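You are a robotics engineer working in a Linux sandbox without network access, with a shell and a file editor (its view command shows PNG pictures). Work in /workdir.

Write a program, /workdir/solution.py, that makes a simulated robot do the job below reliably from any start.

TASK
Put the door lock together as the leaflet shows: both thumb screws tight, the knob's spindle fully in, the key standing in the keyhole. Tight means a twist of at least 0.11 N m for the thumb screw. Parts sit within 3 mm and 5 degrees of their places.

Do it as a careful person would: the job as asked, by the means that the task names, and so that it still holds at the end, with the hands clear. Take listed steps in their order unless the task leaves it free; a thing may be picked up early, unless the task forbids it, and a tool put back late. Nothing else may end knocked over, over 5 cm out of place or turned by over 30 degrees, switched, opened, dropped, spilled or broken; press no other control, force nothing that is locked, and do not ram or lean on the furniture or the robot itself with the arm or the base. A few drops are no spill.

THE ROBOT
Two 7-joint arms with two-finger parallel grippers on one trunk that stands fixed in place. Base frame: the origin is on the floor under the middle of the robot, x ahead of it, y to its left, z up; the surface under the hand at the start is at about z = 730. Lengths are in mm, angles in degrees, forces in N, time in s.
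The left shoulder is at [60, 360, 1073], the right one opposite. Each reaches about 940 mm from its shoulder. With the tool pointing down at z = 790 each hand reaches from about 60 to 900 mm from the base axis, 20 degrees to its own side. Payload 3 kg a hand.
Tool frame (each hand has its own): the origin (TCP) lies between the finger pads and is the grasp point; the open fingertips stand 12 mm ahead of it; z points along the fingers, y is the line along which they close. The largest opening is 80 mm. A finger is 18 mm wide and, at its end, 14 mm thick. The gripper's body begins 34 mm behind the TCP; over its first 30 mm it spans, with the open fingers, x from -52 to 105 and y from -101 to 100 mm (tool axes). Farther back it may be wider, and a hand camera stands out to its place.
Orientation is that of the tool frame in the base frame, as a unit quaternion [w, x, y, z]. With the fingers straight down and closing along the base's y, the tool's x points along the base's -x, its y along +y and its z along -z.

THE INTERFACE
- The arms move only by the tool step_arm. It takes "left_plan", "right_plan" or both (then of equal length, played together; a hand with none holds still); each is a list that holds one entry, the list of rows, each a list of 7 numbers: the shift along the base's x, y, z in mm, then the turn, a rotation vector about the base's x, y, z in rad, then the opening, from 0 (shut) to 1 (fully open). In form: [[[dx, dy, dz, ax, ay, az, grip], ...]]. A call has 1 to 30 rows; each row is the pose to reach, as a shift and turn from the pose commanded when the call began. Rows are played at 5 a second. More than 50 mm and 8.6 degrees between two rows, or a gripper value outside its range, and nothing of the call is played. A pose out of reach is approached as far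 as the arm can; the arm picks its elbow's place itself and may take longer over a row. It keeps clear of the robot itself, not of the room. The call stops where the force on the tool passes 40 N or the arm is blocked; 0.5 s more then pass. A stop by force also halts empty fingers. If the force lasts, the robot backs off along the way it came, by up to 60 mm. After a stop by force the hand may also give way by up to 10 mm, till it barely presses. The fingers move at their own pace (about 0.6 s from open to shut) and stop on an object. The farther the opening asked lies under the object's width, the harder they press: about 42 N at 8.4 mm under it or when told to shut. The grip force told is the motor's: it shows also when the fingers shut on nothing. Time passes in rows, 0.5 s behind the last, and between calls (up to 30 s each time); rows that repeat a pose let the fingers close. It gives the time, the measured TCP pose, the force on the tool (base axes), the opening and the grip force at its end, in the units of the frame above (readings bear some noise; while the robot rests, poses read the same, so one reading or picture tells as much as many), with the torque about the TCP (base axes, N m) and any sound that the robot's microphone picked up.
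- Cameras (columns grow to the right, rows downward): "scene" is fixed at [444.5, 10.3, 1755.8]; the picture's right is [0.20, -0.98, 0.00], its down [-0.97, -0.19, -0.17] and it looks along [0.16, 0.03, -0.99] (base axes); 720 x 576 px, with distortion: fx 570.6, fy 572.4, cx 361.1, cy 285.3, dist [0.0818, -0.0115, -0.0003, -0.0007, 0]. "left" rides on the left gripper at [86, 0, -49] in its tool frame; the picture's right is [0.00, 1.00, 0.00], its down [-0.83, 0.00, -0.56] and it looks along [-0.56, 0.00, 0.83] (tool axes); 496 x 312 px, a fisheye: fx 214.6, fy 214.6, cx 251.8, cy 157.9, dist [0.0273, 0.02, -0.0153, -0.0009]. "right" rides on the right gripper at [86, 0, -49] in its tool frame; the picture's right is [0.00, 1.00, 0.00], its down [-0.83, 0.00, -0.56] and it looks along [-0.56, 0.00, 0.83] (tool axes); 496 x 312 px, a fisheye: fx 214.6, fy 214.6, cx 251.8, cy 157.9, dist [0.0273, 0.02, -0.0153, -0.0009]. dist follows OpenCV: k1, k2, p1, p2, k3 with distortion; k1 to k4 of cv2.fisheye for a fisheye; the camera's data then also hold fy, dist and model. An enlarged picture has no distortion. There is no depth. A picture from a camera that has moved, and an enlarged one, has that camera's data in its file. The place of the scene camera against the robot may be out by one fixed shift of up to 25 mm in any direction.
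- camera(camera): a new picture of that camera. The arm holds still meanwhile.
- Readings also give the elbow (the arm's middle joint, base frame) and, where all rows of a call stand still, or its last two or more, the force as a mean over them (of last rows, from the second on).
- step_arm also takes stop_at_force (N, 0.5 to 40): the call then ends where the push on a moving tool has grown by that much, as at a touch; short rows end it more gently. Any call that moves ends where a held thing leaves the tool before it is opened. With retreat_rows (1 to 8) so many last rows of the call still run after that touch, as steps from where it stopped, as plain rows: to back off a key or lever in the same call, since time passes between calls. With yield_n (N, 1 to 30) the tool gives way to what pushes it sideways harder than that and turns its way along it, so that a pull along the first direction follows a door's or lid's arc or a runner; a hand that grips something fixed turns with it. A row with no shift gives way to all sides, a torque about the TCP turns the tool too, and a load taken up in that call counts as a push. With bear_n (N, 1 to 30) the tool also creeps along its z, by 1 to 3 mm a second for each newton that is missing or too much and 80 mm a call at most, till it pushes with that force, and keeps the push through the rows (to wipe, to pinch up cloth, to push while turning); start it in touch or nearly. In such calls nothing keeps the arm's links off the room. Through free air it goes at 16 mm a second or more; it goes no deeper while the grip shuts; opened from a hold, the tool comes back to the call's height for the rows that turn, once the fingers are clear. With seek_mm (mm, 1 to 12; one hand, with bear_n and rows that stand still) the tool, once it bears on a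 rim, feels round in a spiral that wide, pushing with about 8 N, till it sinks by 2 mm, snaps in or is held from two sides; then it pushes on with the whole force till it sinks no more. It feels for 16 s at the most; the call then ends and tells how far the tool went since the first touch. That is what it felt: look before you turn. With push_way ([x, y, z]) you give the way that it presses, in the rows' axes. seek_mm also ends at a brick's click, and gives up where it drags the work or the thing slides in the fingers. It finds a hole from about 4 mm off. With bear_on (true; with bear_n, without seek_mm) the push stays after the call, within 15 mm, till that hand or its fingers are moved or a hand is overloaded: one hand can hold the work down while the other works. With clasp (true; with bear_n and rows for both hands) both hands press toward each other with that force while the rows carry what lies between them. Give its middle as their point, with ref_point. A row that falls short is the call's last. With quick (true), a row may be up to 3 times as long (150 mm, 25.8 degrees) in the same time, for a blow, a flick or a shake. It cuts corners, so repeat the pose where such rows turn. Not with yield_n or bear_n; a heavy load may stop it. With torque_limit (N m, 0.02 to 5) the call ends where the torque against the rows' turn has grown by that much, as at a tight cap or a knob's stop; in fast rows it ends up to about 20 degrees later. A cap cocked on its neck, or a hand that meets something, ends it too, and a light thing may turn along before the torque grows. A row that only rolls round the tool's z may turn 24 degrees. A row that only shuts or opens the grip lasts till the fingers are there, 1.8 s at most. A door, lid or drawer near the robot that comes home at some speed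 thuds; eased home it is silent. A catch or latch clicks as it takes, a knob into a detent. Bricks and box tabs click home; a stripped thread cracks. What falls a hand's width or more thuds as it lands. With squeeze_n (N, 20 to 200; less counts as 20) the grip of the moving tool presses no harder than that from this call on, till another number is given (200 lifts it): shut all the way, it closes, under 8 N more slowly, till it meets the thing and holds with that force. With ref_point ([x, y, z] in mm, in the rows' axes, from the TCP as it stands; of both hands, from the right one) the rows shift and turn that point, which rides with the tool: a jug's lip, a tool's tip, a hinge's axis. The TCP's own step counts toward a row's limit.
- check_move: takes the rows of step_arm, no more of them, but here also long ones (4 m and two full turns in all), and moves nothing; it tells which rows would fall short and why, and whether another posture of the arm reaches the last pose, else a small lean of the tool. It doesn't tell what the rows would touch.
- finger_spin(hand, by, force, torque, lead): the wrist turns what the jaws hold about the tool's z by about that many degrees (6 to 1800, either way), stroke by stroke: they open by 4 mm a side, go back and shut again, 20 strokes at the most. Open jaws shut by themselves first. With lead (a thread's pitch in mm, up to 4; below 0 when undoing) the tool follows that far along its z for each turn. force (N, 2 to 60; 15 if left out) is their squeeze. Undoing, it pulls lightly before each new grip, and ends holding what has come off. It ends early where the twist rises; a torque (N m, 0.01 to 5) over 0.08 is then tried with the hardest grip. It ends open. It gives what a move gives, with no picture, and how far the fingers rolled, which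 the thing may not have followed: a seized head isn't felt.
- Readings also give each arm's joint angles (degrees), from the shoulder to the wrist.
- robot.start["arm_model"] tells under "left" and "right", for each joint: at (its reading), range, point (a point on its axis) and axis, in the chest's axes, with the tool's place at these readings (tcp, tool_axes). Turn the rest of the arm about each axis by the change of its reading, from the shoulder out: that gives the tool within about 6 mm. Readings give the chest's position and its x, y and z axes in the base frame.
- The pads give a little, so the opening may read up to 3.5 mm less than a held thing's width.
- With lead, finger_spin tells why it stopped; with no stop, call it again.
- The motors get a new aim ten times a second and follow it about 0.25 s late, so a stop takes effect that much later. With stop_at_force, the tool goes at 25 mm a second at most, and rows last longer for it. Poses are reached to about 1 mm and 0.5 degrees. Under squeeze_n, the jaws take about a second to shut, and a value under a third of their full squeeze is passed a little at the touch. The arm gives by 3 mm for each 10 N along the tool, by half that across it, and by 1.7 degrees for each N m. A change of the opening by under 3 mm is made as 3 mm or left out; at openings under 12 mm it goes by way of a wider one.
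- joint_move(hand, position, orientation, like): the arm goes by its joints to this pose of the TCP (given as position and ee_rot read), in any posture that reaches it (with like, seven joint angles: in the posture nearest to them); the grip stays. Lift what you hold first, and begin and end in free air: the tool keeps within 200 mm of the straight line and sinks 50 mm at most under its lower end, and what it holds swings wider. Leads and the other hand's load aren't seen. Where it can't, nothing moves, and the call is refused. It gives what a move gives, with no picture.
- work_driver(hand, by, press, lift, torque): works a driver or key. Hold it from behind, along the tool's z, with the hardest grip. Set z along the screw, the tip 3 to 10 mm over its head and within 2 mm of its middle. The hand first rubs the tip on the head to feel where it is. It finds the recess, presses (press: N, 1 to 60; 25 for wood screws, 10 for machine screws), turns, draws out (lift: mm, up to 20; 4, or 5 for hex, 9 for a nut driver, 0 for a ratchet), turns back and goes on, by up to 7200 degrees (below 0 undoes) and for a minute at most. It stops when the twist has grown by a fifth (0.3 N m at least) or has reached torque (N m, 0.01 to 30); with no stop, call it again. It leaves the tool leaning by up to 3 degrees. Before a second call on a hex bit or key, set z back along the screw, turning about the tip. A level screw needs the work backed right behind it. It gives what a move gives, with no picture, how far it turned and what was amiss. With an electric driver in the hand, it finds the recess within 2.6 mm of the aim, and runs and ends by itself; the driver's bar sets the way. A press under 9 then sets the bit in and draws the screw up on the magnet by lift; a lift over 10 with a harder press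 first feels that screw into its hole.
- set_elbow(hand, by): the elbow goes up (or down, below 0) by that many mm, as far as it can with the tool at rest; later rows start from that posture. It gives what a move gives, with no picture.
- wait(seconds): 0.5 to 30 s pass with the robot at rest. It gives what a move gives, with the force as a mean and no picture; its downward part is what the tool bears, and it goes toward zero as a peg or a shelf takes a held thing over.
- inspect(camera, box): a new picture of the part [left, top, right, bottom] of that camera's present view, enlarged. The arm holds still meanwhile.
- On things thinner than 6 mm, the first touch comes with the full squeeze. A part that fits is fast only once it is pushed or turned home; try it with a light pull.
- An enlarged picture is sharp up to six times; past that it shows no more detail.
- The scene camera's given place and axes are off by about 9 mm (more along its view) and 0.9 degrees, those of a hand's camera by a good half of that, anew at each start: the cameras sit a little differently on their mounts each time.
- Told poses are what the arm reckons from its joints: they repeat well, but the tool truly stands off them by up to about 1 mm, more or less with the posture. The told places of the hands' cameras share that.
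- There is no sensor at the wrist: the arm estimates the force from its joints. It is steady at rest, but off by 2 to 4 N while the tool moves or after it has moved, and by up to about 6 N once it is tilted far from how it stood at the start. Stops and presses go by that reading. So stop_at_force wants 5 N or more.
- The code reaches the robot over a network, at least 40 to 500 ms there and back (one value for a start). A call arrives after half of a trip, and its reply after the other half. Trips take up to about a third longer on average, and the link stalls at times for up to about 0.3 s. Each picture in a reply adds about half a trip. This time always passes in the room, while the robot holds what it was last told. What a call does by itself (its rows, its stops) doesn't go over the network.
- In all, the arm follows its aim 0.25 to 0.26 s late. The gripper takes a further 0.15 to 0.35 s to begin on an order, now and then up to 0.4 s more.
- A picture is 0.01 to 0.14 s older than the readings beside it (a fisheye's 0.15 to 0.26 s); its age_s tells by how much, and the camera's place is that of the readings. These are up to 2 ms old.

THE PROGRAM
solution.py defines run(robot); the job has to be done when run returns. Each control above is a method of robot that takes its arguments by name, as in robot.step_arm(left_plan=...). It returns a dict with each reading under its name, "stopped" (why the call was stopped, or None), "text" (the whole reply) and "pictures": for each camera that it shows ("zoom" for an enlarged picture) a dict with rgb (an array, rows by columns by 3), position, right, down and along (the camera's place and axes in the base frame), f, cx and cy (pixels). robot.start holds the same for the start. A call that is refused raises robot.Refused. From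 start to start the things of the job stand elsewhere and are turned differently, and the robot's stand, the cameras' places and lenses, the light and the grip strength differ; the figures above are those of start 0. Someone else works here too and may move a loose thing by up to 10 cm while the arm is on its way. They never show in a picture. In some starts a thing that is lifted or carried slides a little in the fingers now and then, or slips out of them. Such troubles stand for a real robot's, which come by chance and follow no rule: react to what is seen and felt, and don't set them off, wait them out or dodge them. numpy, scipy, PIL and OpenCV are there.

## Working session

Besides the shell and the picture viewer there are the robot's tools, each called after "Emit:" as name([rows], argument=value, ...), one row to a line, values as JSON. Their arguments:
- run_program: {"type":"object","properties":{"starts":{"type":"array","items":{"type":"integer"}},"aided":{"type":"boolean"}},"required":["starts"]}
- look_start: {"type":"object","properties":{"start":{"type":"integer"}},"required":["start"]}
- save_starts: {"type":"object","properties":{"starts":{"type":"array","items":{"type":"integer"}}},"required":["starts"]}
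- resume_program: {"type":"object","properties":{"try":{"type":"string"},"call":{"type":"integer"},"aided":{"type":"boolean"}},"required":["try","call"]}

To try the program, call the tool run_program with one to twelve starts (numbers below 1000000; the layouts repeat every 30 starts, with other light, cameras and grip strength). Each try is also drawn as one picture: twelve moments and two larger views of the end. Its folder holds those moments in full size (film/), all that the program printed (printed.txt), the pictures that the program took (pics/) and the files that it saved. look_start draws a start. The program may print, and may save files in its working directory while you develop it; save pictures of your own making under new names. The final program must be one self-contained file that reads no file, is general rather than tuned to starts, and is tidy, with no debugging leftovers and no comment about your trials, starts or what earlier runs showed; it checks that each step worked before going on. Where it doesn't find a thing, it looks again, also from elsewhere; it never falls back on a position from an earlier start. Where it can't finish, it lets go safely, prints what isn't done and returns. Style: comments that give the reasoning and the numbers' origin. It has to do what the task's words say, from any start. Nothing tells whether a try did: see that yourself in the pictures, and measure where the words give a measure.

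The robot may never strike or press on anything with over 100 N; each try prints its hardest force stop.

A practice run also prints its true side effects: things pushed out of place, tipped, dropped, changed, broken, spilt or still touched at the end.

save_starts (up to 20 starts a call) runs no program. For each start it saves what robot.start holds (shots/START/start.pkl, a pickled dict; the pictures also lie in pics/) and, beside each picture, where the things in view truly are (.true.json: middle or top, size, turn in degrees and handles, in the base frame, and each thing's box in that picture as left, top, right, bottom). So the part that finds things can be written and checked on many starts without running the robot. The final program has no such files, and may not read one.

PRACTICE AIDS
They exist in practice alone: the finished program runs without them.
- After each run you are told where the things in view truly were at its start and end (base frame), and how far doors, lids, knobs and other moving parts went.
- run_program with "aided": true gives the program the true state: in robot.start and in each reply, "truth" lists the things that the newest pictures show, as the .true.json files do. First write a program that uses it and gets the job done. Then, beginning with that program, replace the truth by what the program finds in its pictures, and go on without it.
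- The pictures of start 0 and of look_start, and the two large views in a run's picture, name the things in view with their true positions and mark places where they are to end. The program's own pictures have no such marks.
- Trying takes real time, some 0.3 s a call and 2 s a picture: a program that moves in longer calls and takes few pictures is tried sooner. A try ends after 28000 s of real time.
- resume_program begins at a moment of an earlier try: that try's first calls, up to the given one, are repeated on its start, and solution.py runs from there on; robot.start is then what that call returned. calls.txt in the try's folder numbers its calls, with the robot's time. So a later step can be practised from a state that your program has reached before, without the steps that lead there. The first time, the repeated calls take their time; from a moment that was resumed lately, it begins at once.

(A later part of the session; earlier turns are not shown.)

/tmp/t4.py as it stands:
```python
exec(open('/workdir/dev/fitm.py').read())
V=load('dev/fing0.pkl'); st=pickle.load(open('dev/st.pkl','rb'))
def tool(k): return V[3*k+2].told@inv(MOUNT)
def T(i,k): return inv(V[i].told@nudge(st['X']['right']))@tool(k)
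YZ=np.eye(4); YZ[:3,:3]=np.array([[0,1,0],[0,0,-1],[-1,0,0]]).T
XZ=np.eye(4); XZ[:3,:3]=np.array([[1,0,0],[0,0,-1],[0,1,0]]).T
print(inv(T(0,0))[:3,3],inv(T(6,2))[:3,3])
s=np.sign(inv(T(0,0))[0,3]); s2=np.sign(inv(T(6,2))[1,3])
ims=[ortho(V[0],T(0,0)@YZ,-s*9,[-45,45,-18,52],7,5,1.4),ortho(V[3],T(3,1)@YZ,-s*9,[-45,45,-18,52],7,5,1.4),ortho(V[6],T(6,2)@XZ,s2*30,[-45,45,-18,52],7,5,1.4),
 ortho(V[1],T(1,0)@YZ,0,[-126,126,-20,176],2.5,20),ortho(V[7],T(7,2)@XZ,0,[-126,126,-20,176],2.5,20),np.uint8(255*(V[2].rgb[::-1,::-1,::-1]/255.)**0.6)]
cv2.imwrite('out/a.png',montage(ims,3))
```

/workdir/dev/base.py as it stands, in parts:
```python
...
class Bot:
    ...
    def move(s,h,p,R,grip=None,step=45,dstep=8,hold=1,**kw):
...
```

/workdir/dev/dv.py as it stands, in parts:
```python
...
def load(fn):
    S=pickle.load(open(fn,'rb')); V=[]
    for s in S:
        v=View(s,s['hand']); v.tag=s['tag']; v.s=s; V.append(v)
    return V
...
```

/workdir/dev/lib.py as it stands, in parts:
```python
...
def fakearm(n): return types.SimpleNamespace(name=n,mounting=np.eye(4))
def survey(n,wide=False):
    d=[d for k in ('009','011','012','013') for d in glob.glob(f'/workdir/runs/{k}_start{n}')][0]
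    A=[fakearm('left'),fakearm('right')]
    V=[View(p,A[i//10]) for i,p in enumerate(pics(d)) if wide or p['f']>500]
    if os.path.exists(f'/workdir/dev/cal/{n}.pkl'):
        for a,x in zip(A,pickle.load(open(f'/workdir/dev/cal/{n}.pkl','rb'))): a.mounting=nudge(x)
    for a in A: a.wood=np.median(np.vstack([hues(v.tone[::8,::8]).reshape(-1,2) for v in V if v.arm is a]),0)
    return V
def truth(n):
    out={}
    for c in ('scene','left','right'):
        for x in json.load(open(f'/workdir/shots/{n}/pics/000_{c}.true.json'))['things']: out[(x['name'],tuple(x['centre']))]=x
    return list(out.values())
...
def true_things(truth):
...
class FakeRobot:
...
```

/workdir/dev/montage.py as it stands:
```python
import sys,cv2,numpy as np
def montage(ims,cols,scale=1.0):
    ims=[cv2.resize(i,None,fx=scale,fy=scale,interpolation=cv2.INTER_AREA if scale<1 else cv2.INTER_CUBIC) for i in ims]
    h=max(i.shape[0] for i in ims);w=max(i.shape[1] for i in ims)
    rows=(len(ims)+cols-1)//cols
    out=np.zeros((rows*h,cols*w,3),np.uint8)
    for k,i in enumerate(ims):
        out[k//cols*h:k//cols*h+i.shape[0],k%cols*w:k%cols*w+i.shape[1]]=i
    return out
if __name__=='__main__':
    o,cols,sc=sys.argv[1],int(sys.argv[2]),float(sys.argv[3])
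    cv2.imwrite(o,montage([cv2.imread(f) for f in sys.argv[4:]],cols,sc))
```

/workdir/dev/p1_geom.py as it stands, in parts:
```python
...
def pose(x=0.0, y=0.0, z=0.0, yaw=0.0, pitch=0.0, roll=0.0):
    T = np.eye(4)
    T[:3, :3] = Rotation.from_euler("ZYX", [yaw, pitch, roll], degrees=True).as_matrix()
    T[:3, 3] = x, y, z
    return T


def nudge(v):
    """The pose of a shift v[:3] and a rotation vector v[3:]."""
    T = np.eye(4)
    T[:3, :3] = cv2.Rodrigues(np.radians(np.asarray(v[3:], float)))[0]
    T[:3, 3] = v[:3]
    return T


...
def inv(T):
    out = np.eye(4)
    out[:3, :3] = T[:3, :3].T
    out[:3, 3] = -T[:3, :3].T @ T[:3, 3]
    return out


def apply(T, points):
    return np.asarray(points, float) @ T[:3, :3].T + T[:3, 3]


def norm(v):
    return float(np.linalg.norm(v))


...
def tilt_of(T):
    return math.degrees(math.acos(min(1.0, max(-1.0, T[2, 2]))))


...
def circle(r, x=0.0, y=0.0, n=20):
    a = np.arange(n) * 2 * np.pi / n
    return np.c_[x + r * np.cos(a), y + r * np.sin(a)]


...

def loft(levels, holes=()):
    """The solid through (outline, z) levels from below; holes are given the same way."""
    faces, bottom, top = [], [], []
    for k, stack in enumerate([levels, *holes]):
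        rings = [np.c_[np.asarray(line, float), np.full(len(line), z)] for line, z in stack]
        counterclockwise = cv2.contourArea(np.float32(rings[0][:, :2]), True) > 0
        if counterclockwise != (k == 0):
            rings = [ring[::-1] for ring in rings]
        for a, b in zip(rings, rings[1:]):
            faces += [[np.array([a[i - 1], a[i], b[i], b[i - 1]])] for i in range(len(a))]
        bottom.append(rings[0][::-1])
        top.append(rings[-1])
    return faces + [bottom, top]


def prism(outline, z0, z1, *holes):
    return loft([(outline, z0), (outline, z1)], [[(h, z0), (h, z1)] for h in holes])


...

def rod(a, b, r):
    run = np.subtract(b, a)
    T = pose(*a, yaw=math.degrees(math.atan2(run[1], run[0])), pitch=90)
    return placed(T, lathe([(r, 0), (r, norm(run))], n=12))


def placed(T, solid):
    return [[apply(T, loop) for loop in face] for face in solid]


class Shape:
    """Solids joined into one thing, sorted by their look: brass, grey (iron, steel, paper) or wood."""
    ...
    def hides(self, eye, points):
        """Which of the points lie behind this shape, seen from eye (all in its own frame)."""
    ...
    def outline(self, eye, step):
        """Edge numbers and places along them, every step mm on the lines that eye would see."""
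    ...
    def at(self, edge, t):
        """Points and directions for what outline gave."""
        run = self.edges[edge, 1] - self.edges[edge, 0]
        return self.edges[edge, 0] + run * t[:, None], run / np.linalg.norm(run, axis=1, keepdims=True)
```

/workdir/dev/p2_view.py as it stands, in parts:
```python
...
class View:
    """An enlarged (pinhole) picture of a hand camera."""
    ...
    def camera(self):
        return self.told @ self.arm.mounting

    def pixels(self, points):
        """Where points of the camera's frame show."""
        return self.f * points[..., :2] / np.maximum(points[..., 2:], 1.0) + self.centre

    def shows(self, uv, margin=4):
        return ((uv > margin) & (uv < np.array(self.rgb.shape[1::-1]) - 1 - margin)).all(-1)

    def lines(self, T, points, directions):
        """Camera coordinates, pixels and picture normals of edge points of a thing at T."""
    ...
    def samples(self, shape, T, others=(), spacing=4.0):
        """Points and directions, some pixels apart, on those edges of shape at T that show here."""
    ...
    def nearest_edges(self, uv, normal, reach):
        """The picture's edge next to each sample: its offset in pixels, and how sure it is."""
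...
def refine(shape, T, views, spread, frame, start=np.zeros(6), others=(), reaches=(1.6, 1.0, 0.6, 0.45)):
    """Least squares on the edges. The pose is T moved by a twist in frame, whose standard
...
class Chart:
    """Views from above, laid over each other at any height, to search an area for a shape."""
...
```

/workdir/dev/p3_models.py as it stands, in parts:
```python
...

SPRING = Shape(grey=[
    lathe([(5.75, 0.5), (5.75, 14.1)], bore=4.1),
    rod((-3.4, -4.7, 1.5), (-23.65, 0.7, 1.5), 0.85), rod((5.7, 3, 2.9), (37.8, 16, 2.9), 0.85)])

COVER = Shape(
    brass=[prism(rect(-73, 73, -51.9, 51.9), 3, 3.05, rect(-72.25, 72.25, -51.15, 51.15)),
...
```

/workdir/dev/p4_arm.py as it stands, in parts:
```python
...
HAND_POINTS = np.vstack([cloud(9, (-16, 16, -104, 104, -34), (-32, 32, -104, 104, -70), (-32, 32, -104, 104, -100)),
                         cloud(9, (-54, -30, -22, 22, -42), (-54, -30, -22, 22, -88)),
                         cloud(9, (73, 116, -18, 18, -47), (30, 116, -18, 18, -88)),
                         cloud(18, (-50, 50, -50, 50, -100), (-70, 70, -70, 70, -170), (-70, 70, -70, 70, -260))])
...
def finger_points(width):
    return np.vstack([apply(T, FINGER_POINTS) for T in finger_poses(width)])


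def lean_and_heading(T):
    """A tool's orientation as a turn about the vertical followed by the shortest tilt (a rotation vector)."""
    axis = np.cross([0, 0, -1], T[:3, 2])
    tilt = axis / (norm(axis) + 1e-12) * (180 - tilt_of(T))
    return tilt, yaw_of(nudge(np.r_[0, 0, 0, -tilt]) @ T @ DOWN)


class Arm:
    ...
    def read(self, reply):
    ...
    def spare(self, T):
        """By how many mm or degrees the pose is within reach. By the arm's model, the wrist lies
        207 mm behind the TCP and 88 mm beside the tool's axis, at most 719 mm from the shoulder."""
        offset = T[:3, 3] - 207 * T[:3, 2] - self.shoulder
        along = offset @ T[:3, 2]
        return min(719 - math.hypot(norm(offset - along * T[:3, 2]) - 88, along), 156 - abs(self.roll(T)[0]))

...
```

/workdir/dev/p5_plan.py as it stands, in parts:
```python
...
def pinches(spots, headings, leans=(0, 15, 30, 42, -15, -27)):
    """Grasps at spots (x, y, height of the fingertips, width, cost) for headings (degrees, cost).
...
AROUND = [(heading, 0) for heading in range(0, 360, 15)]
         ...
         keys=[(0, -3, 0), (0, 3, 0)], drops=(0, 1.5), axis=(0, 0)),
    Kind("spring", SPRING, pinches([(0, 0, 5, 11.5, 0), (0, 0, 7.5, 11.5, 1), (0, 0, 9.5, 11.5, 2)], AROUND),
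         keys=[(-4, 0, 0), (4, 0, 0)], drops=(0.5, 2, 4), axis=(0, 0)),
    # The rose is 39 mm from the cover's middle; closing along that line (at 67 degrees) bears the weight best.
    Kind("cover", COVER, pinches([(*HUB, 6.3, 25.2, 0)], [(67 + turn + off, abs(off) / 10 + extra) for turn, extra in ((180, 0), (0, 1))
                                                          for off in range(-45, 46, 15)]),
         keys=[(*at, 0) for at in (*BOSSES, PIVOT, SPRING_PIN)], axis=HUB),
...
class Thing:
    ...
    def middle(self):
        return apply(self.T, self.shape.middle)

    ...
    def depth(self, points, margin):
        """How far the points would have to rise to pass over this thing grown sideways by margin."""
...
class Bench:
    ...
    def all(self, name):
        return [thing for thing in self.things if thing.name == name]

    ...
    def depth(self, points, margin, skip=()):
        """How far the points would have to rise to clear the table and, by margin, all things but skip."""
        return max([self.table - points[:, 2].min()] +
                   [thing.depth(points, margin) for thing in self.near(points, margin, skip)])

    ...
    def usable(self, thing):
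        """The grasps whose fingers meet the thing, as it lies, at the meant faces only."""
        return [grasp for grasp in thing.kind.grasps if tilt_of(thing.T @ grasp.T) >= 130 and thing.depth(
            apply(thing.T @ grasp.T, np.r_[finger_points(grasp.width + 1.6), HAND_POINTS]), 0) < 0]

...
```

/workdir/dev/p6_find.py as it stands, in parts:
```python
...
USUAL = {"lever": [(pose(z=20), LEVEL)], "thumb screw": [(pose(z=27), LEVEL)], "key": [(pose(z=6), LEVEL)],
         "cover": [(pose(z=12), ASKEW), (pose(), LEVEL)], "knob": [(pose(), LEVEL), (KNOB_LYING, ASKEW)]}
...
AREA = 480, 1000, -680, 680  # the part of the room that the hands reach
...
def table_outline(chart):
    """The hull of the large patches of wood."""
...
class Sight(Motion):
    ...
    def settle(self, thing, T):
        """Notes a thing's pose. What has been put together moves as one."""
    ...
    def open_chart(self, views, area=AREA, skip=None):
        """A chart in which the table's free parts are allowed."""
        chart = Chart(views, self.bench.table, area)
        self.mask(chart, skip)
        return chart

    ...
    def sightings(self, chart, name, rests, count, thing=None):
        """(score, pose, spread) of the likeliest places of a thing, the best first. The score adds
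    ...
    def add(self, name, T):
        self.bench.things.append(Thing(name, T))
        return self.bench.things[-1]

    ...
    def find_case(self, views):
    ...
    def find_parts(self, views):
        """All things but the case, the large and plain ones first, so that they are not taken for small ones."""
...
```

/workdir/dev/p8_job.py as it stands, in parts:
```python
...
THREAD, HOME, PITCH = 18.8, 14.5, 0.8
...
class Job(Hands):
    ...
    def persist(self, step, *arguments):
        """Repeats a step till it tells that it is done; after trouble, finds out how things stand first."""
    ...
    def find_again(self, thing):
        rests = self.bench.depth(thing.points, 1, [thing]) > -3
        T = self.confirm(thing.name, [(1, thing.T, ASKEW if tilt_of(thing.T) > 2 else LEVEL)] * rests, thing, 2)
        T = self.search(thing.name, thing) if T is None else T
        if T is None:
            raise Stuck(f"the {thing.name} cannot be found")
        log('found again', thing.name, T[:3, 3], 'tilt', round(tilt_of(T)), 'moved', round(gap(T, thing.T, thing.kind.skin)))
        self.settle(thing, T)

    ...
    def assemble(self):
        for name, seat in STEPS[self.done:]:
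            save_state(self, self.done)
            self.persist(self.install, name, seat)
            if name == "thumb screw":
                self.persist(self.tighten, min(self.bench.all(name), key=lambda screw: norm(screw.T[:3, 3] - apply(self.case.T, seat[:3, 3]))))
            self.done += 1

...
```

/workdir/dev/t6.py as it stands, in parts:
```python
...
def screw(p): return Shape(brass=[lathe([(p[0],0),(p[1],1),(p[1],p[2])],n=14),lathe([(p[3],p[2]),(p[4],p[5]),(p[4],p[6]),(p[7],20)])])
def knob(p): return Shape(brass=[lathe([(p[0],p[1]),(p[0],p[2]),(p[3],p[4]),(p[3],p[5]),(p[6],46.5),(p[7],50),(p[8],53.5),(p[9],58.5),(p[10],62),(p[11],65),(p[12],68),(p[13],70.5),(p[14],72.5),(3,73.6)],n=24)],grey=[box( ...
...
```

View /workdir/out/a.png

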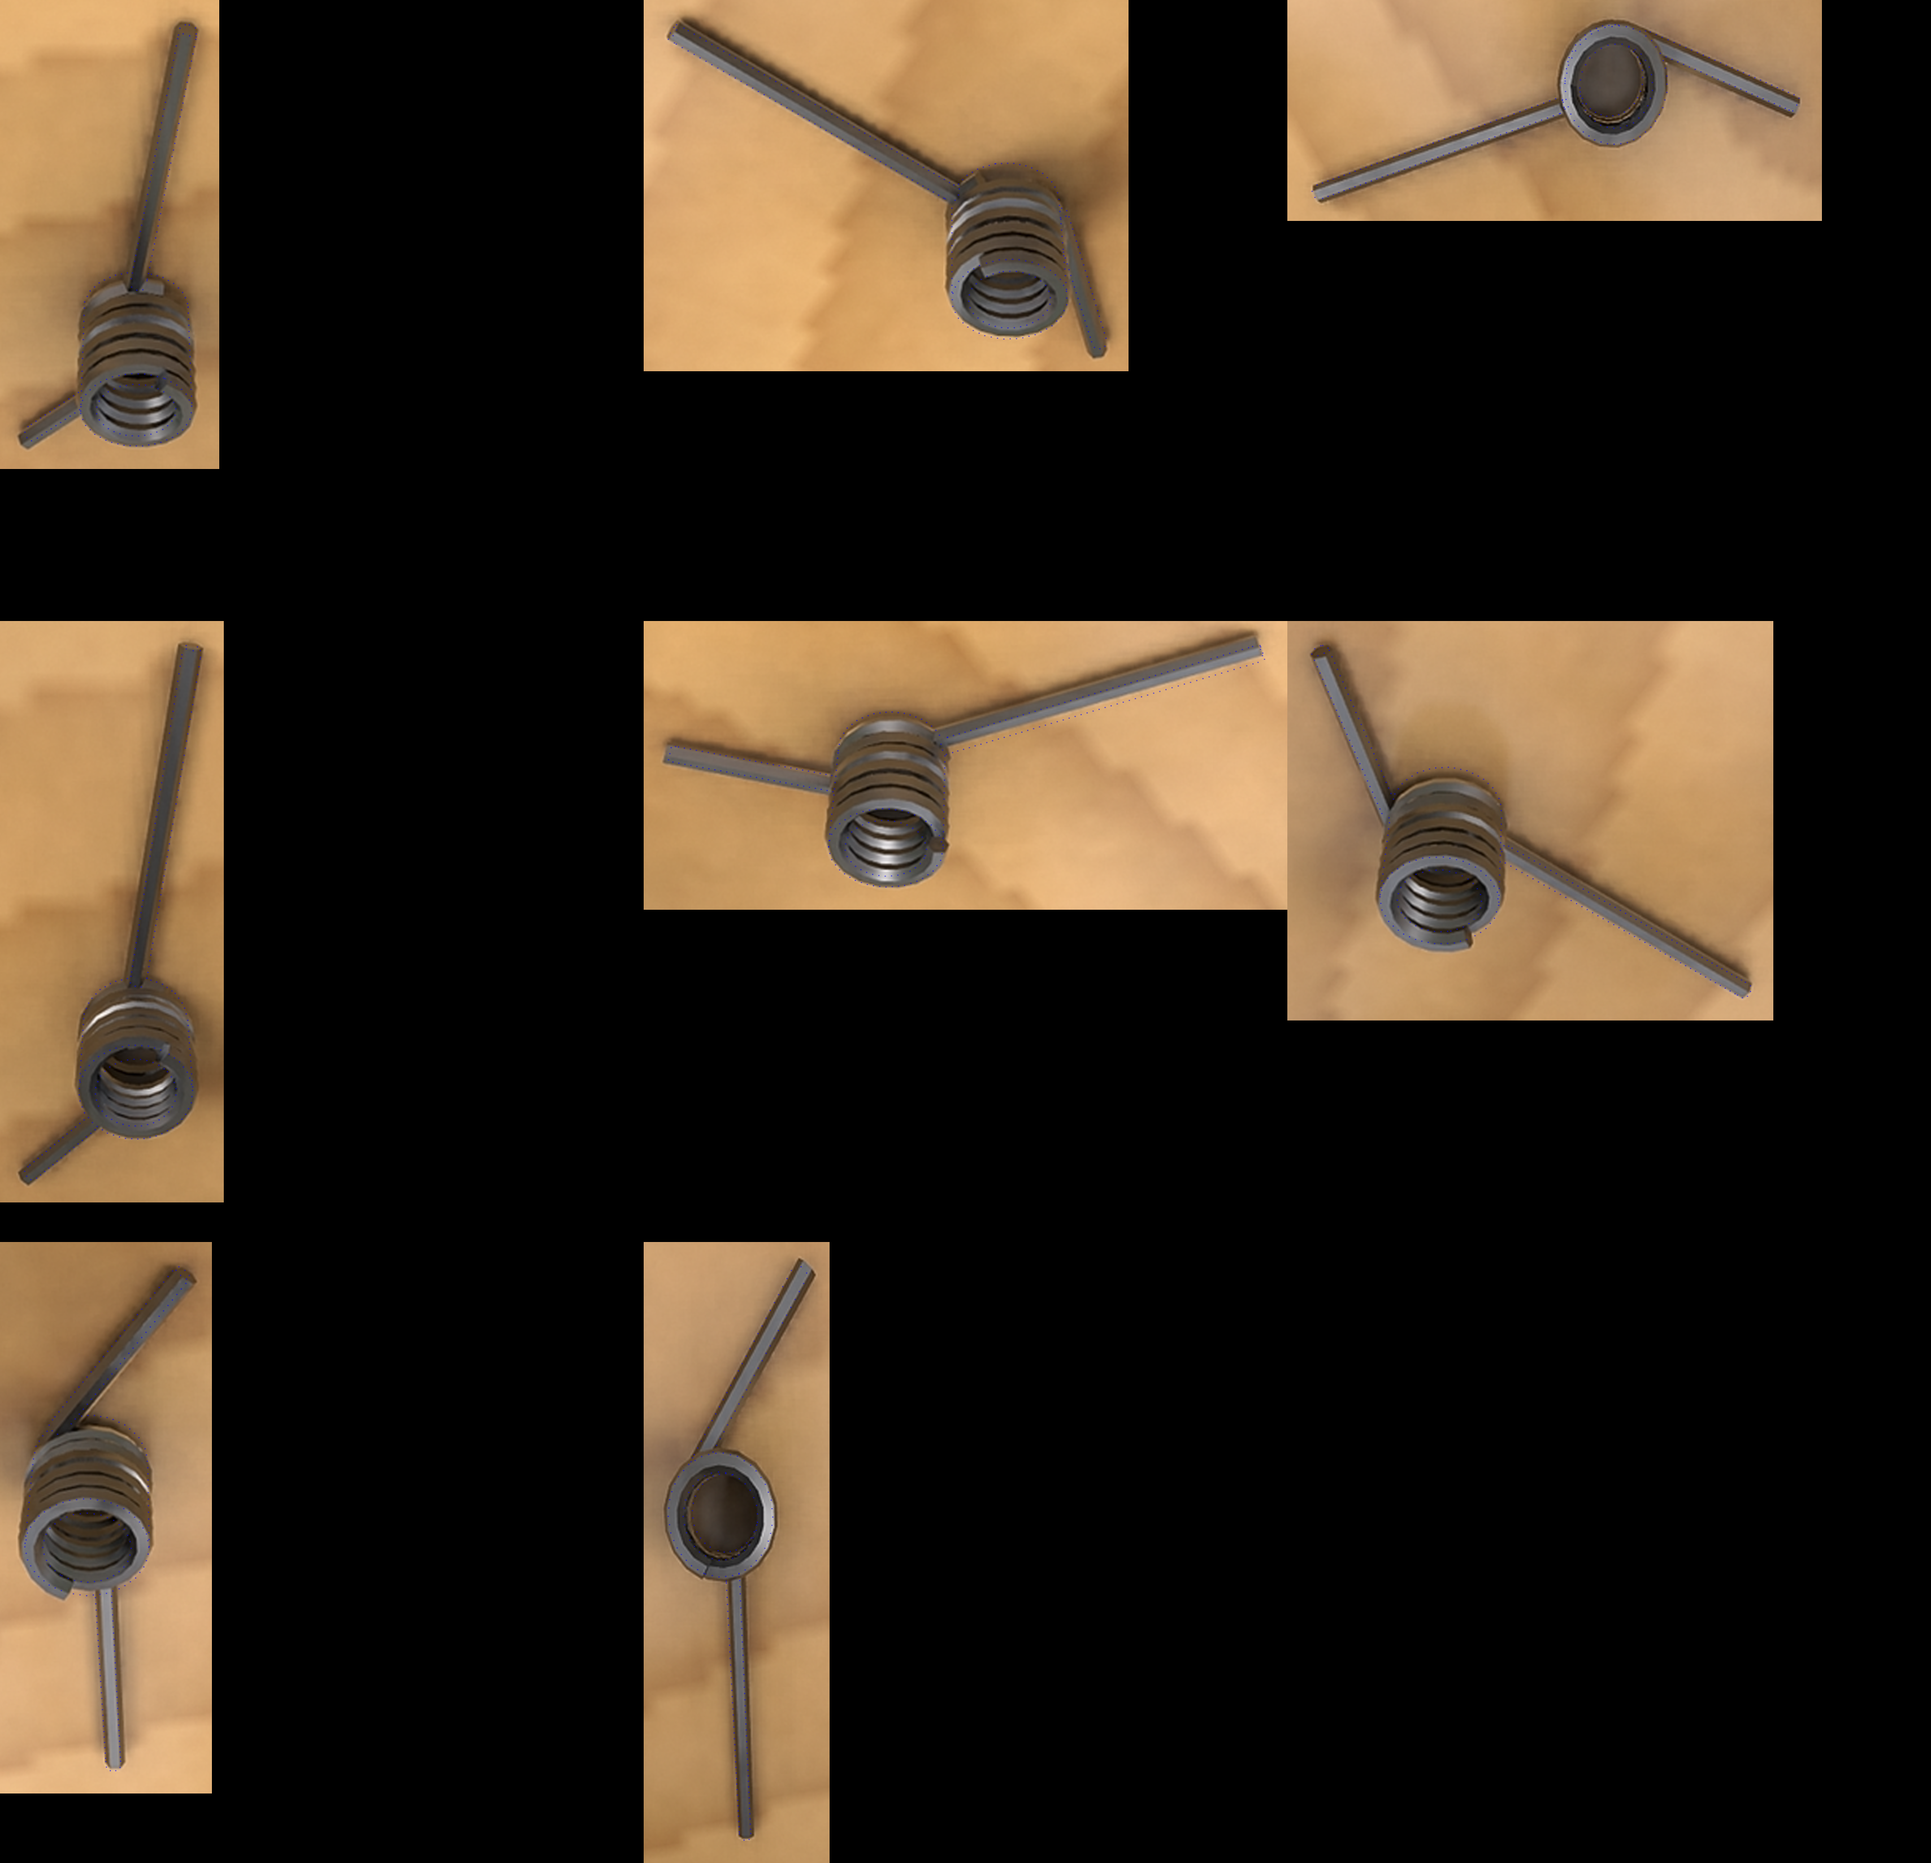

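```bash
cd /workdir; python3 - <<'E'
p='dev/p1_geom.py'; s=open(p).read()
old=s[s.index('def loft('):s.index('def prism(')]
new='''def walls(rings):
    return [[np.array([a[i - 1], a[i], b[i], b[i - 1]])] for a, b in zip(rings, rings[1:]) for i in range(len(a))]


def loft(levels, holes=()):
    """The solid through (outline, z) levels from below; holes are given the same way."""
    faces, bottom, top = [], [], []
    for k, stack in enumerate([levels, *holes]):
        rings = [np.c_[np.asarray(line, float), np.full(len(line), z)] for line, z in stack]
        counterclockwise = cv2.contourArea(np.float32(rings[0][:, :2]), True) > 0
        if counterclockwise != (k == 0):
            rings = [ring[::-1] for ring in rings]
        faces += walls(rings)
        bottom.append(rings[0][::-1])
        top.append(rings[-1])
    return faces + [bottom, top]


'''
s=s.replace(old,new)
old=s[s.index('def rod('):s.index('def placed(')]
new='''def wire(path, r):
    """A round wire along a path that is nowhere upright."""
    path = np.array(path, float)
    rings = []
    for point, run in zip(path, np.gradient(path, axis=0)):
        side = np.cross(run, [0, 0, 1])
        rings.append(point + circle(r, n=12) @ [side / norm(side), np.cross(run, side) / norm(run) / norm(side)])
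    return walls(rings) + [[rings[0][::-1]], [rings[-1]]]


'''
s=s.replace(old,new)
open(p,'w').write(s)
p='dev/p3_models.py'; s=open(p).read()
old=s[s.index('SPRING = Shape'):s.index('COVER = Shape')]
new='''SPRING = Shape(grey=[
    wire([(4.7 * math.cos(a), 4.7 * math.sin(a), 1.1 + 0.4 * a) for a in np.linspace(0, 10 * math.pi, 71)], 1.1),
    wire([(-3.4, -4.7, 1.5), (-23.65, 0.7, 1.5)], 0.85), wire([(5.7, 3, 2.9), (37.8, 16, 2.9)], 0.85)])

'''
s=s.replace(old,new)
open(p,'w').write(s)
E
cat > dev/t7.py <<'E'
exec(open('/workdir/dev/lib.py').read())
S=pickle.load(open('dev/orbit0.pkl','rb'))
X={'left':[3.8,-4.78,-2.89,-.24,.09,-.24],'right':[1.6,-1.76,.42,.27,-.25,.07]}
V=[]
for s in S[152:160]:
    a=fakearm(s['hand']); a.mounting=nudge(X[s['hand']]); V.append(View(s,a))
def fn(p):
    return Shape(grey=[wire([(p[0]*math.cos(a+p[4]),p[0]*math.sin(a+p[4]),p[2]+p[3]*a/(2*math.pi)) for a in np.linspace(0,10*math.pi+p[5],71)],p[1]),
      wire([(p[6],p[7],p[8]),(p[9],0.7,p[8])],p[10]),wire([(p[11],p[12],p[13]),(p[14],p[15],p[13])],p[10])])
H=pose(765.11,-10.88,730,150)
res_all=[]
for pitch,z0 in ((2.4,1.1),(2.2,1.5),(2.6,1.1),(2.3,2.2)):
    p0=[4.7,1.05,z0,pitch,0,0,-2,-4.7,1.5,-23.65,.9,4.5,2.5,2.9,37.8,16]
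    n=len(p0); x0=np.r_[p0,np.zeros(3),np.zeros(2*len(V))]; x=x0.copy()
    def P(x,i): return pose(*(V[i].camera[:3,:2]@x[n+3+2*i:n+5+2*i]))@H@pose(x[n],x[n+1],0,x[n+2])
    for reach in (6,5,4,3,3,2):
        sh=fn(x[:n]); obs=[]
        for i,v in enumerate(V):
            T=P(x,i); eye=(inv(T)@v.camera)[:3,3]; e,t=sh.outline(eye,0.5); p,dr=sh.at(e,t); ok=~sh.hides(eye,p)
            _,uv,nr=v.lines(T,p,dr); ok&=v.shows(uv); off,sure=v.nearest_edges(uv[ok],nr[ok],reach)
            obs.append((e[ok],t[ok],uv[ok]+off[:,None]*nr[ok],nr[ok],sure))
        def res(x):
            sh=fn(x[:n]); r=[(x-x0)/np.r_[np.full(n,.7),1,1,2,np.full(2*len(V),.04)]]
            for i,(v,(e,t,tg,nr,sure)) in enumerate(zip(V,obs)):
                r.append(((v.pixels(apply(inv(v.camera)@P(x,i),sh.at(e,t)[0]))-tg)*nr).sum(1)*sure)
            return np.concatenate(r)
        x=least_squares(res,x,loss='cauchy',f_scale=.8,max_nfev=3).x
    sh=fn(x[:n]); sup=[refine(sh,P(x,i),[v],np.full(6,.01),P(x,i)).support for i,v in enumerate(V)]
    print(x[:n],x[n:n+3],np.round(sup,2),np.mean(sup),flush=True); res_all.append((np.mean(sup),x))
x=max(res_all,key=lambda r:r[0])[1]
def drw(v,sh,T):
    im=cv2.resize(v.rgb[:,:,::-1],None,fx=4,fy=4,interpolation=cv2.INTER_CUBIC); p,d=v.samples(sh,T,(),2)
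    for q in v.pixels(apply(inv(v.camera)@T,p)): cv2.circle(im,tuple(np.int32(((q+.5)*4-.5)*16)),18,(255,0,255),-1,cv2.LINE_AA,4)
    c=np.int32(v.pixels(apply(inv(v.camera)@T,[0,0,7]))*4); return im[max(0,c[1]-200):c[1]+200,max(0,c[0]-200):c[0]+200]
cv2.imwrite('out/a.png',montage([drw(v,fn(x[:n]),P(x,i)) for i,v in enumerate(V)],4,0.9))
E
time OMP_NUM_THREADS=1 python3 dev/t7.py
```

```text
[  4.95   1.15   1.95   2.32  -0.08   0.09   7.8   -7.95   2.18 -23.99   0.87   4.9    2.67   3.19  37.79  15.97] [ 0.08  0.13 -0.36] [0.67 0.68 0.81 0.71 0.63 0.66 0.73 0.8 ] 0.7109595686487425
[  5.04   1.03   2.57   2.03  -0.03   0.03  -1.61  -5.41   2.1  -24.16   0.85   5.95   3.19   3.01  37.63  16.13] [ 0.2   0.05 -0.55] [0.74 0.65 0.86 0.7  0.62 0.66 0.69 0.86] 0.7240773376638034
[  5.12   1.06   1.16   2.5   -0.06   0.1   -2.04  -5.31   1.68 -24.1    0.87   5.52   2.99   2.78  37.88  16.14] [ 0.01  1.1  -0.44] [0.77 0.71 0.85 0.75 0.7  0.7  0.75 0.87] 0.7631523464361405
[  5.09   1.09   1.77   2.44   0.02   0.01  -1.86  -5.31   2.1  -24.03   0.87   5.61   3.03   3.13  37.77  16.14] [ 0.11  0.09 -0.52] [0.76 0.73 0.85 0.74 0.69 0.69 0.76 0.86] 0.7601625454114127
real	1m35.289s
user	1m34.602s
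sys	0m0.660s
```

View /workdir/out/a.png

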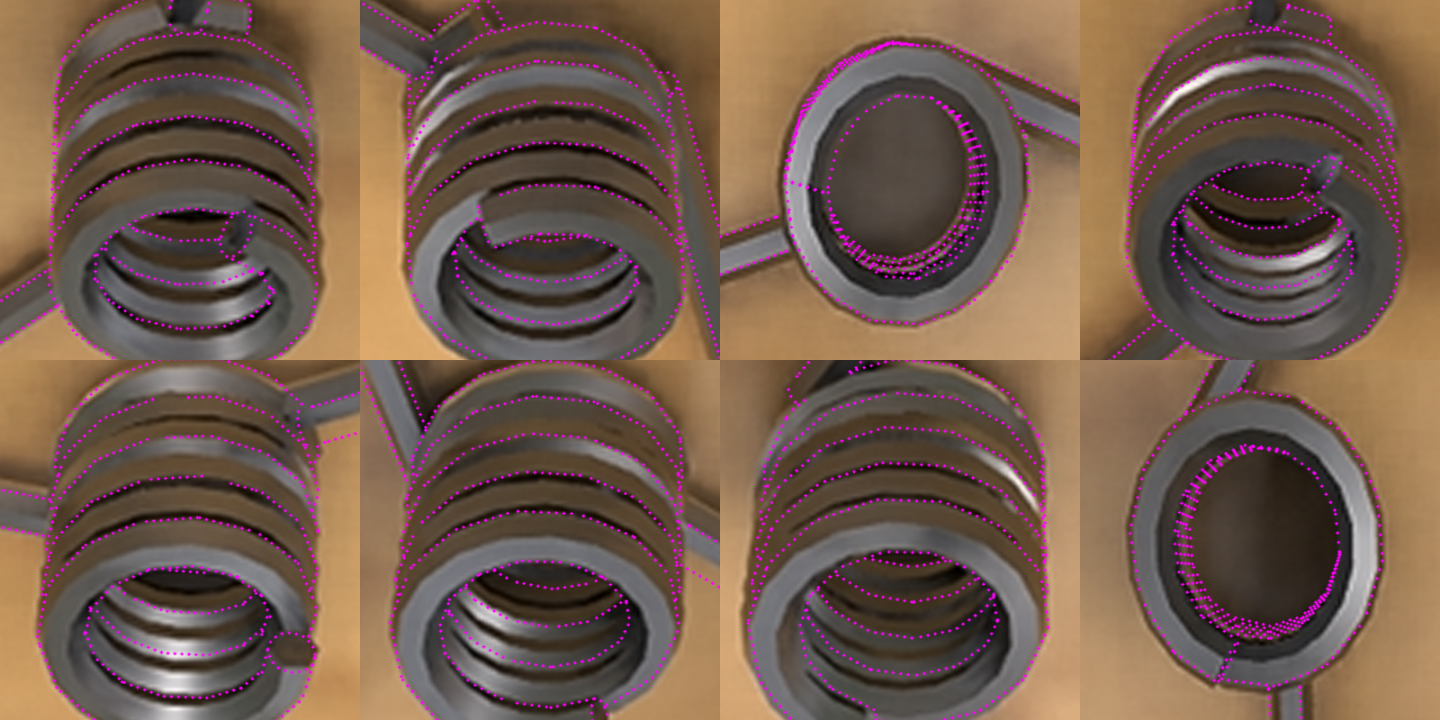

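```bash
cd /workdir; python3 - <<'E'
p='dev/p3_models.py'; s=open(p).read()
old=s[s.index('SPRING = Shape'):s.index('COVER = Shape')]
new='''SPRING = Shape(grey=[
    wire([(5.1 * math.cos(a), 5.1 * math.sin(a), 1.7 + 0.393 * a) for a in np.linspace(0, 10 * math.pi, 66)], 1.1),
    wire([(-1.9, -5.3, 2.05), (-24.05, 0.7, 2.05)], 0.87), wire([(5.6, 3.03, 3.1), (37.8, 16.14, 3.1)], 0.87)])

'''
s=s.replace(old,new)
open(p,'w').write(s)
p='dev/p5_plan.py'; s=open(p).read()
s=s.replace("pinches([(0, 0, 5, 11.5, 0), (0, 0, 7.5, 11.5, 1), (0, 0, 9.5, 11.5, 2)], AROUND)","pinches([(0, 0, 5, 12.3, 0), (0, 0, 7.5, 12.3, 1), (0, 0, 9.5, 12.3, 2)], AROUND)")
s=s.replace('''[(67 + turn + off, abs(off) / 10 + extra) for turn, extra in ((180, 0), (0, 1))
                                                          for off in range(-45, 46, 15)]),''','''[(67 + turn + off, off ** 2 / 100 + extra) for turn, extra in ((180, 0), (0, 1))
                                                          for off in range(-40, 41, 10)]),''')
open(p,'w').write(s)
p='dev/p8_job.py'; s=open(p).read()
s=s.replace("rests = self.bench.depth(thing.points, 1, [thing]) > -3","rests = bool(self.bench.depth(thing.points, 1, [thing]) > -3)")
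open(p,'w').write(s)
E
cat > /tmp/a.py <<'E'
exec(open('/workdir/dev/lib.py').read())
for n in (15,24):
    print([t for t in truth(n) if 'knob' in t['name']])
    job=Job(FakeRobot(n)); B=job.bench; V=survey(n)
    chart=Chart(V,730,AREA); B.outline=table_outline(chart)
    B.things=[t for t in true_things(truth(n)) if t.name!='knob']
    chart=job.open_chart(V)
    sc,T,_=job.sightings(chart,'knob',USUAL['knob'],3)[0]
    print(sc,T,tilt_of(T)); knob=job.add('knob',T)
    us=B.usable(knob); print(len(us),[(round(tilt_of(T@g.T)),np.round(np.r_[lean_and_heading(g.T)])) for g in us][:8])
    for g in knob.kind.grasps:
        if tilt_of(T@g.T)>=130 and abs((T@g.T)[2,1])<0.15:
            P=T@g.T; print(np.round(np.r_[lean_and_heading(g.T)]),round(tilt_of(P)),'self',knob.depth(apply(P,finger_points(g.width+1.6)),0),knob.depth(apply(P,HAND_POINTS),0),'fing',B.depth(apply(P,finger_points(g.width+6)),1,[knob]),'body',B.depth(apply(P,HAND_POINTS),5,[knob]),[round(a.spare(P)) for a in B.arms])
E
time OMP_NUM_THREADS=1 python3 /tmp/a.py
```

```text
[{'name': 'door knob', 'centre': [652.0, -317.0, 745.0], 'size': [46.0, 46.0, 74.0], 'yaw': 127.0, 'tilt': 72, 'foot_top_z': [706.0, 784.0], 'box': [168, 92, 213, 121]}]
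1.311726102904799 [[  -0.04    0.99   -0.17  657.39]
 [  -0.29   -0.17   -0.94 -282.73]
 [  -0.96    0.01    0.29  735.47]
 [   0.      0.      0.      1.  ]] 73.10236515556082
5 [(132, array([  0., -25.,   0.,   0.])), (137, array([ -0., -30.,  -0., 180.])), (139, array([  0., -32.,   0.,   0.])), (147, array([  0., -40.,   0.,   0.])), (149, array([ -0., -42.,  -0., 180.]))]
[  0. -25.   0.   0.] 132 self -1000.0 -36.412681363045294 fing -9.095958492861655 body -11.86287189105019 [-235, 9]
[ -0. -30.  -0. 180.] 137 self -1000.0 -28.166433548677333 fing -9.103003329143348 body 20.686295287211237 [-222, 123]
[  0. -32.   0.   0.] 139 self -1000.0 -25.869553537817183 fing -9.132488255172689 body -20.440532810351556 [-216, 9]
[  0. -40.   0.   0.] 147 self -1000.0 -20.82283309733998 fing -9.401739821176761 body -30.260977649395045 [-194, 9]
[ -0. -42.  -0. 180.] 149 self -1000.0 -20.355269793484354 fing -9.506470576212905 body -4.997052588442443 [-189, 123]
[{'name': 'door knob', 'centre': [711.0, -410.0, 746.0], 'size': [46.0, 46.0, 74.0], 'yaw': 90.0, 'tilt': 71, 'foot_top_z': [708.0, 783.0], 'box': [192, 187, 219, 213]}]
1.4138993548428154 [[   0.06    0.86    0.5   693.39]
 [  -0.27    0.5    -0.82 -379.2 ]
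 [  -0.96   -0.09    0.27  733.31]
 [   0.      0.      0.      1.  ]] 74.51871308592071
1 [(147, array([ -0., -42.,  -0., 180.]))]
[  0. -25.   0.   0.] 130 self 9.88691038448917 -67.58488662338709 fing -2.56146236806444 body -5.073910433957735 [-418, -2]
[ -0. -30.  -0. 180.] 135 self 16.114461594402542 -29.303556866292183 fing -2.542698253721028 body 28.20750594182323 [-399, 11]
[  0. -32.   0.   0.] 137 self 18.706974483610907 -27.302684398190422 fing -2.561774705259154 body -13.601328530681712 [-392, 16]
[  0. -40.   0.   0.] 145 self 14.362180529683428 -21.376524389344468 fing -2.789224440036037 body -23.39465244886037 [-361, 36]
[ -0. -42.  -0. 180.] 147 self -9.276824487181102 -20.949441979130825 fing -2.883526423075864 body 2.7730780494237024 [-353, 41]
real	0m5.918s
user	0m5.719s
sys	0m0.184s
```

```bash
cd /workdir; ls -la dev/t*.py /tmp/*.py; cat dev/t5.py; cat dev/t4.py | head -50
```

```text
-rw-r--r-- 1 agent agent  957 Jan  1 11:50 /tmp/a.py
-rw-r--r-- 1 agent agent 1720 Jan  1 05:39 /tmp/t1.py
-rw-r--r-- 1 agent agent 1122 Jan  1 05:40 /tmp/t2.py
-rw-r--r-- 1 agent agent  553 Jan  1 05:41 /tmp/t3.py
-rw-r--r-- 1 agent agent  799 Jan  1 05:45 /tmp/t4.py
-rw-r--r-- 1 agent agent  374 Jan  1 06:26 /tmp/v.py
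-rw-r--r-- 1 agent agent 2325 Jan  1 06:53 dev/t1.py
-rw-r--r-- 1 agent agent  679 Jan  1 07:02 dev/t2.py
-rw-r--r-- 1 agent agent  395 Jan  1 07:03 dev/t3.py
-rw-r--r-- 1 agent agent 1679 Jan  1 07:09 dev/t4.py
-rw-r--r-- 1 agent agent  926 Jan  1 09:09 dev/t5.py
-rw-r--r-- 1 agent agent 2658 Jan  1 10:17 dev/t6.py
-rw-r--r-- 1 agent agent 2342 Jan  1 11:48 dev/t7.py
exec(open('/workdir/dev/lib.py').read())
for n in map(int,sys.argv[1:]):
    t0=time.time(); V=survey(n); TT=true_things(truth(n))
    S=Sight(FakeRobot(n)); S.scores={}
    for a,v in zip(S.arms,(V[0],V[-1])): a.mounting,a.wood=v.arm.mounting,v.arm.wood
    for v in V: v.arm=S.arms[v.arm.name=='right']
    S.case=S.add('case',S.find_case(V)[0]); S.find_parts(V)
    out=f'{n}'
    for t in S.bench.things:
        tr=[x for x in TT if x.name==t.name]
        if t.name=='leaflet': continue
        if not tr: out+=f' ?{t.name}'; continue
        x=min(tr,key=lambda x:norm(x.middle-t.middle)); d=norm((x.middle-t.middle)[:2]); a=abs(wrap(yaw_of(x.T)-yaw_of(t.T),180 if t.name=='cover holder' else 360))
        if d>5 or (a>8 and t.name not in('knob','thumb screw')): out+=f' !!{t.name} {d:.0f} {a:.0f}'
    print(out,list(S.scores.values()),round(time.time()-t0),flush=True)
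    cv2.imwrite(f'out/f{n}.png',plot(S.bench))
exec(open('/workdir/dev/lib.py').read())
for n in map(int,sys.argv[1:]):
    t0=time.time(); V=survey(n); TT=true_things(truth(n))
    B=Bench([],730.); chart=Chart(V,730.,(480,1000,-680,680))
    B.outline=table_outline(chart); 
    chart.allowed[:]=False; fill(chart,B.outline[:,0],0,True); chart.allowed[:,:120]=False
    s,T=find_leaflet(chart); B.things.append(Thing('leaflet',T))
    o=B.outline[:,0]; out=f'{n} leaf {s:.2f} {T[0,3]:.0f},{T[1,3]:.0f},{yaw_of(T):.0f}'
    chart.allowed[:]=False; fill(chart,o,4,True); fill(chart,B.things[0].points,0,False)
    for name,k in (('case',1),('screw holder',1),('cover',1),('lever holder',1),('lever',3),('thumb screw',2),('knob',1),('dead bolt',1),('latch bolt',1),('follower',1),('spring',1),('cover holder',1)):
        S=sightings(chart,B,name,USUAL.get(name,[(pose(),LEVEL)]),k+3)
        tr=[t for t in TT if t.name==name]; sh=KINDS[name].shape
        ok=[any(norm((apply(x[1],sh.middle)-t.middle)[:2])<5 and (name in('knob','thumb screw') or abs(wrap(yaw_of(x[1])-yaw_of(t.T),180 if 'holder' in name and name!='screw holder' else 360))<8) for t in tr) for x in S]
        good=[x for x,o_ in zip(S,ok) if o_][:k]; bad=[x for x,o_ in zip(S,ok) if not o_][:1]
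        flag='' if all(ok[:k]) else '?' if not tr else '!!'
        out+=f' {name[:2]+name.split()[-1][0]}{flag}'+(f'{good[-1][0]*100:.0f}' if good else '-')+'/'+(f'{bad[0][0]*100:.0f}' if bad else '-')
        for x in S[:k]:
            th=Thing(name,x[1]); B.things.append(th)
            if name in ('case','knob','lever','thumb screw','key','dead bolt','latch bolt','follower'): fill(chart,th.points,0,False)
    print(out,round(time.time()-t0),flush=True)
```

```bash
cd /workdir; sed -i 's/finger_points(grasp.width + 1.6), HAND_POINTS/finger_points(grasp.width + 2.6), HAND_POINTS/' dev/p5_plan.py
cat > dev/t8.py <<'E'
# plan simulator: found things (cached), perfect hands
exec(open('/workdir/dev/lib.py').read())
OUT=[]
def log(*a): pass
def save_state(*a): pass
class Sim(Job):
    def confirm(s,name,sightings,thing=None,sides=1): return sightings[0][1]
    def take(s,thing,move):
        move.arm.T=thing.T@move.grasp.T; move.arm.load,move.arm.hold=thing,inv(move.grasp.T); s.t=thing
        OUT.append(f"{thing.name.split()[-1][:3] if 'bolt' not in thing.name else thing.name[:4]}{move.arm.name[0].upper()}{move.cost:.0f}")
    def set_down(s,move): s.settle(move.arm.load,move.goal); OUT[-1]+='>(%d,%d)'%tuple(move.arm.load.middle[:2]); move.arm.load=None
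    def insert(s,move,seat): move.arm.load.T=s.case.T@seat
    def let_go(s,arm,*a): arm.load=None
    def check_lock(s,*a): pass
    def locate(s,*a): return True
    def tighten(s,screw):
        screw.seat=pose(*screw.seat[:2,3],HOME); screw.T=s.case.T@screw.seat; return True
Arm.look=lambda *a: []
def found(n):
    S=Sim(FakeRobot(n)); f=f'/workdir/dev/cal/found{n}.pkl'
    if not os.path.exists(f):
        V=survey(n)
        for a,v in zip(S.arms,(V[0],V[-1])): a.mounting,a.wood=v.arm.mounting,v.arm.wood
        for v in V: v.arm=S.arms[v.arm.name=='right']
        S.case=S.add('case',S.find_case(V)[0]); S.find_parts(V)
        pickle.dump((S.bench.outline,[(t.name,t.T) for t in S.bench.things]),open(f,'wb'))
    S.bench.outline,th=pickle.load(open(f,'rb')); S.bench.things=[]
    for name,T in th: S.add(name,T)
    S.case=S.bench.all('case')[0]; return S
if __name__=='__main__':
  for n in map(int,sys.argv[1:]):
    S=found(n); t0=time.time(); OUT.clear()
    try: S.persist(S.make_room); S.assemble()
    except Stuck as e: OUT.append(f'STUCK {e}')
    print(n,' '.join(OUT),f'[{time.time()-t0:.0f}s]',flush=True)
E
(OMP_NUM_THREADS=1 python3 dev/t8.py 15 $(seq 0 14) > out/t8a.txt 2>&1 &  OMP_NUM_THREADS=1 python3 dev/t8.py 24 $(seq 16 23) $(seq 25 29) > out/t8b.txt 2>&1; wait); cat out/t8a.txt out/t8b.txt
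```

```text
15 deadL2>(636,268) casR2>(660,60) deadL4 levL10 levL8 levL8 latcL7>(696,178) latcL4 folL2 sprL4 covR0 scrL0 scrL0 knoR8 keyL0 [9s]
0 casL0>(648,90) deadL2 levL2 levL2 levL4 latcL4 folL2 sprR6 covR8>(756,-304) covR0 scrL0 scrL0 knoL0 keyR0 [4s]
1 casR0>(672,45) deadL2 levL2 levL2 levL2 latcL4 folR2 sprL4 covR0 scrR0 scrR0 knoL0 keyR0 [3s]
2 casR0>(660,15) deadL4 levL4 levL7 levL8 latcL4 folR2 sprR9>(758,-18) sprR4 covR0 scrL0 scrR0 knoL0 keyR0 [7s]
3 casL0>(708,0) deadL2 levL2 levL2 levL2 latcL4 folL2 sprL4 covR6 scrL0 scrL0 knoR0 keyR0 [3s]
4 casL0>(636,-30) deadL2 levL2 levL6 levL9 latcL4 folL2 sprL13>(774,40) sprL6 covR0 scrR0 scrR0 knoR0 keyR0 [6s]
5 casL0>(648,-75) deadR2 levL2 levL2 levL4 latcL4 folL7>(754,-20) folR2 sprR4 covR0 scrR0 scrR0 knoR0 keyR0 [4s]
6 casL0>(660,60) deadL5>(666,224) deadL2 levL2 levL2 levL2 latcL4 folL2 sprL4 covR8>(816,44) covL0 scrL0 scrL0 knoR0 keyR0 [4s]
7 deadL4 levL2 levL2 levL8 latcL4 folR2 sprL9>(756,10) sprR4 covR0 scrR0 scrR0 knoR0 keyR0 [6s]
8 latcL1>(546,102) casL0>(684,15) deadL2 levL2 levL2 levL2 latcL4 folL2 sprR9>(786,-78) sprR4 covR0 scrL0 scrL0 knoR0 keyR0 [5s]
9 latcL2>(714,242) casL8>(636,120) deadL2 levL2 levL2 levL2 latcL4 folL2 sprL4 covR0 scrL0 scrR0 knoR0 keyR0 [5s]
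10 casL0>(684,0) deadL4 levL2 levL2 levL2 latcL4 folL9>(774,70) folL2 sprR13>(774,-80) sprR4 covR6>(804,-80) covR0 scrR0 scrR0 knoR0 keyR0 [6s]
11 casL0>(648,75) deadL4 levL10 levL8 levL8 latcL6 folL7>(726,-2) folR2 sprR8 covR0 scrL0 scrL0 knoR0 keyL0 [12s]
12 casR0>(648,15) deadR2 levL2 levL2 levL6 latcL4>(666,160) latcR4 folL2 sprL4 covR0 scrR0 scrR0 knoR0 keyR0 [4s]
13 casL0>(636,105) deadL2 levL7 levL6 levL6 latcL4 folL9>(742,88) folL2 sprR4 covR7 scrL0 scrL0 knoR0 keyL0 [4s]
14 casL0>(684,15) deadL5>(608,100) deadL2 levL5 levL6 levL6 latcR4 folL2 sprL4 covR0 scrR0 scrR0 knoR0 keyR0 [4s]
24 casL0>(684,15) deadL2 levL2 levL2 levL2 latcL4 folL2 sprR10>(698,-170) sprR4 covR0 scrR0 scrR0 knoR6 keyR0 [5s]
16 casL0>(660,60) STUCK no hand can bring the dead bolt to its place [2s]
17 casR0>(684,-30) deadL2 levL2 levL2 levL6 latcL4 folL7>(724,130) folL2 sprL4 covR4 scrL0 scrL0 knoR0 keyR0 [4s]
18 casR0>(636,45) deadL4>(574,252) deadL4 levL2 levL7 levL7 latcL6>(604,192) latcR4 folL2 sprR4 covR0 scrR0 scrR0 knoL0 keyR0 [4s]
19 covL8>(684,318) sprL1>(774,48) casL0>(636,90) deadL6 levL3 levL4 levL6 latcL5>(774,138) latcL4 folL2 sprL4 covL0 scrL0 scrL0 knoR0 keyR0 [6s]
20 knoR1>(694,-112) casL0>(648,75) deadL4 levL2 levL2 levL2 latcL4>(634,248) latcR4 folL2 sprR4 covR10>(754,-352) covR0 scrL0 scrR0 knoR0 keyR0 [6s]
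21 casR0>(672,30) deadL3>(666,190) deadR2 levL2 levL2 levL2 latcR17>(786,130) latcL4 folL8>(786,130) folL2 sprR4 covR2 scrR0 scrR0 knoR0 keyR0 [5s]
22 deadL3>(608,220) casL0>(672,-45) deadL2 levL2 levL2 levL2 latcL4 folL2 sprR9 covR0 scrR0 scrR0 knoR0 keyR0 [6s]
23 casR1>(648,75) deadL2 levL2 levL2 levL2 latcL4 folL2 sprL4 covR0 scrL0 scrR0 knoL0 keyR0 [4s]
25 casL0>(624,120) deadL2 levL2 levL4 levL6 latcL12>(786,140) latcL4 folL2 sprL9>(756,200) sprL4 covR0 scrL0 scrL0 knoL4 keyL0 [6s]
26 covR4>(818,-344) casL1>(672,45) deadL2 levL2 levL2 levL2 latcL4 folR2 sprR4 covR0 scrL0 scrL0 knoR0 keyR0 [4s]
27 covR13>(866,-376) deadR12>(776,44) deadR2 levL2 levL2 levL2 latcL4>(686,164) latcR4 folL2 sprL15>(776,74) sprL4 covR5 scrR0 scrR0 knoR0 keyR0 [6s]
28 casL0>(636,120) deadL2 levL2 levL2 levL2 latcL4 folL9>(756,140) folL2 sprL4 covR5 scrL0 scrL0 knoL0 keyL0 [5s]
29 folL1>(544,8) casL0>(672,45) deadL2 levL2 levL2 levL2 latcL4 folL2 sprL4 covR2 scrL0 scrR0 knoR0 keyR0 [4s]
```

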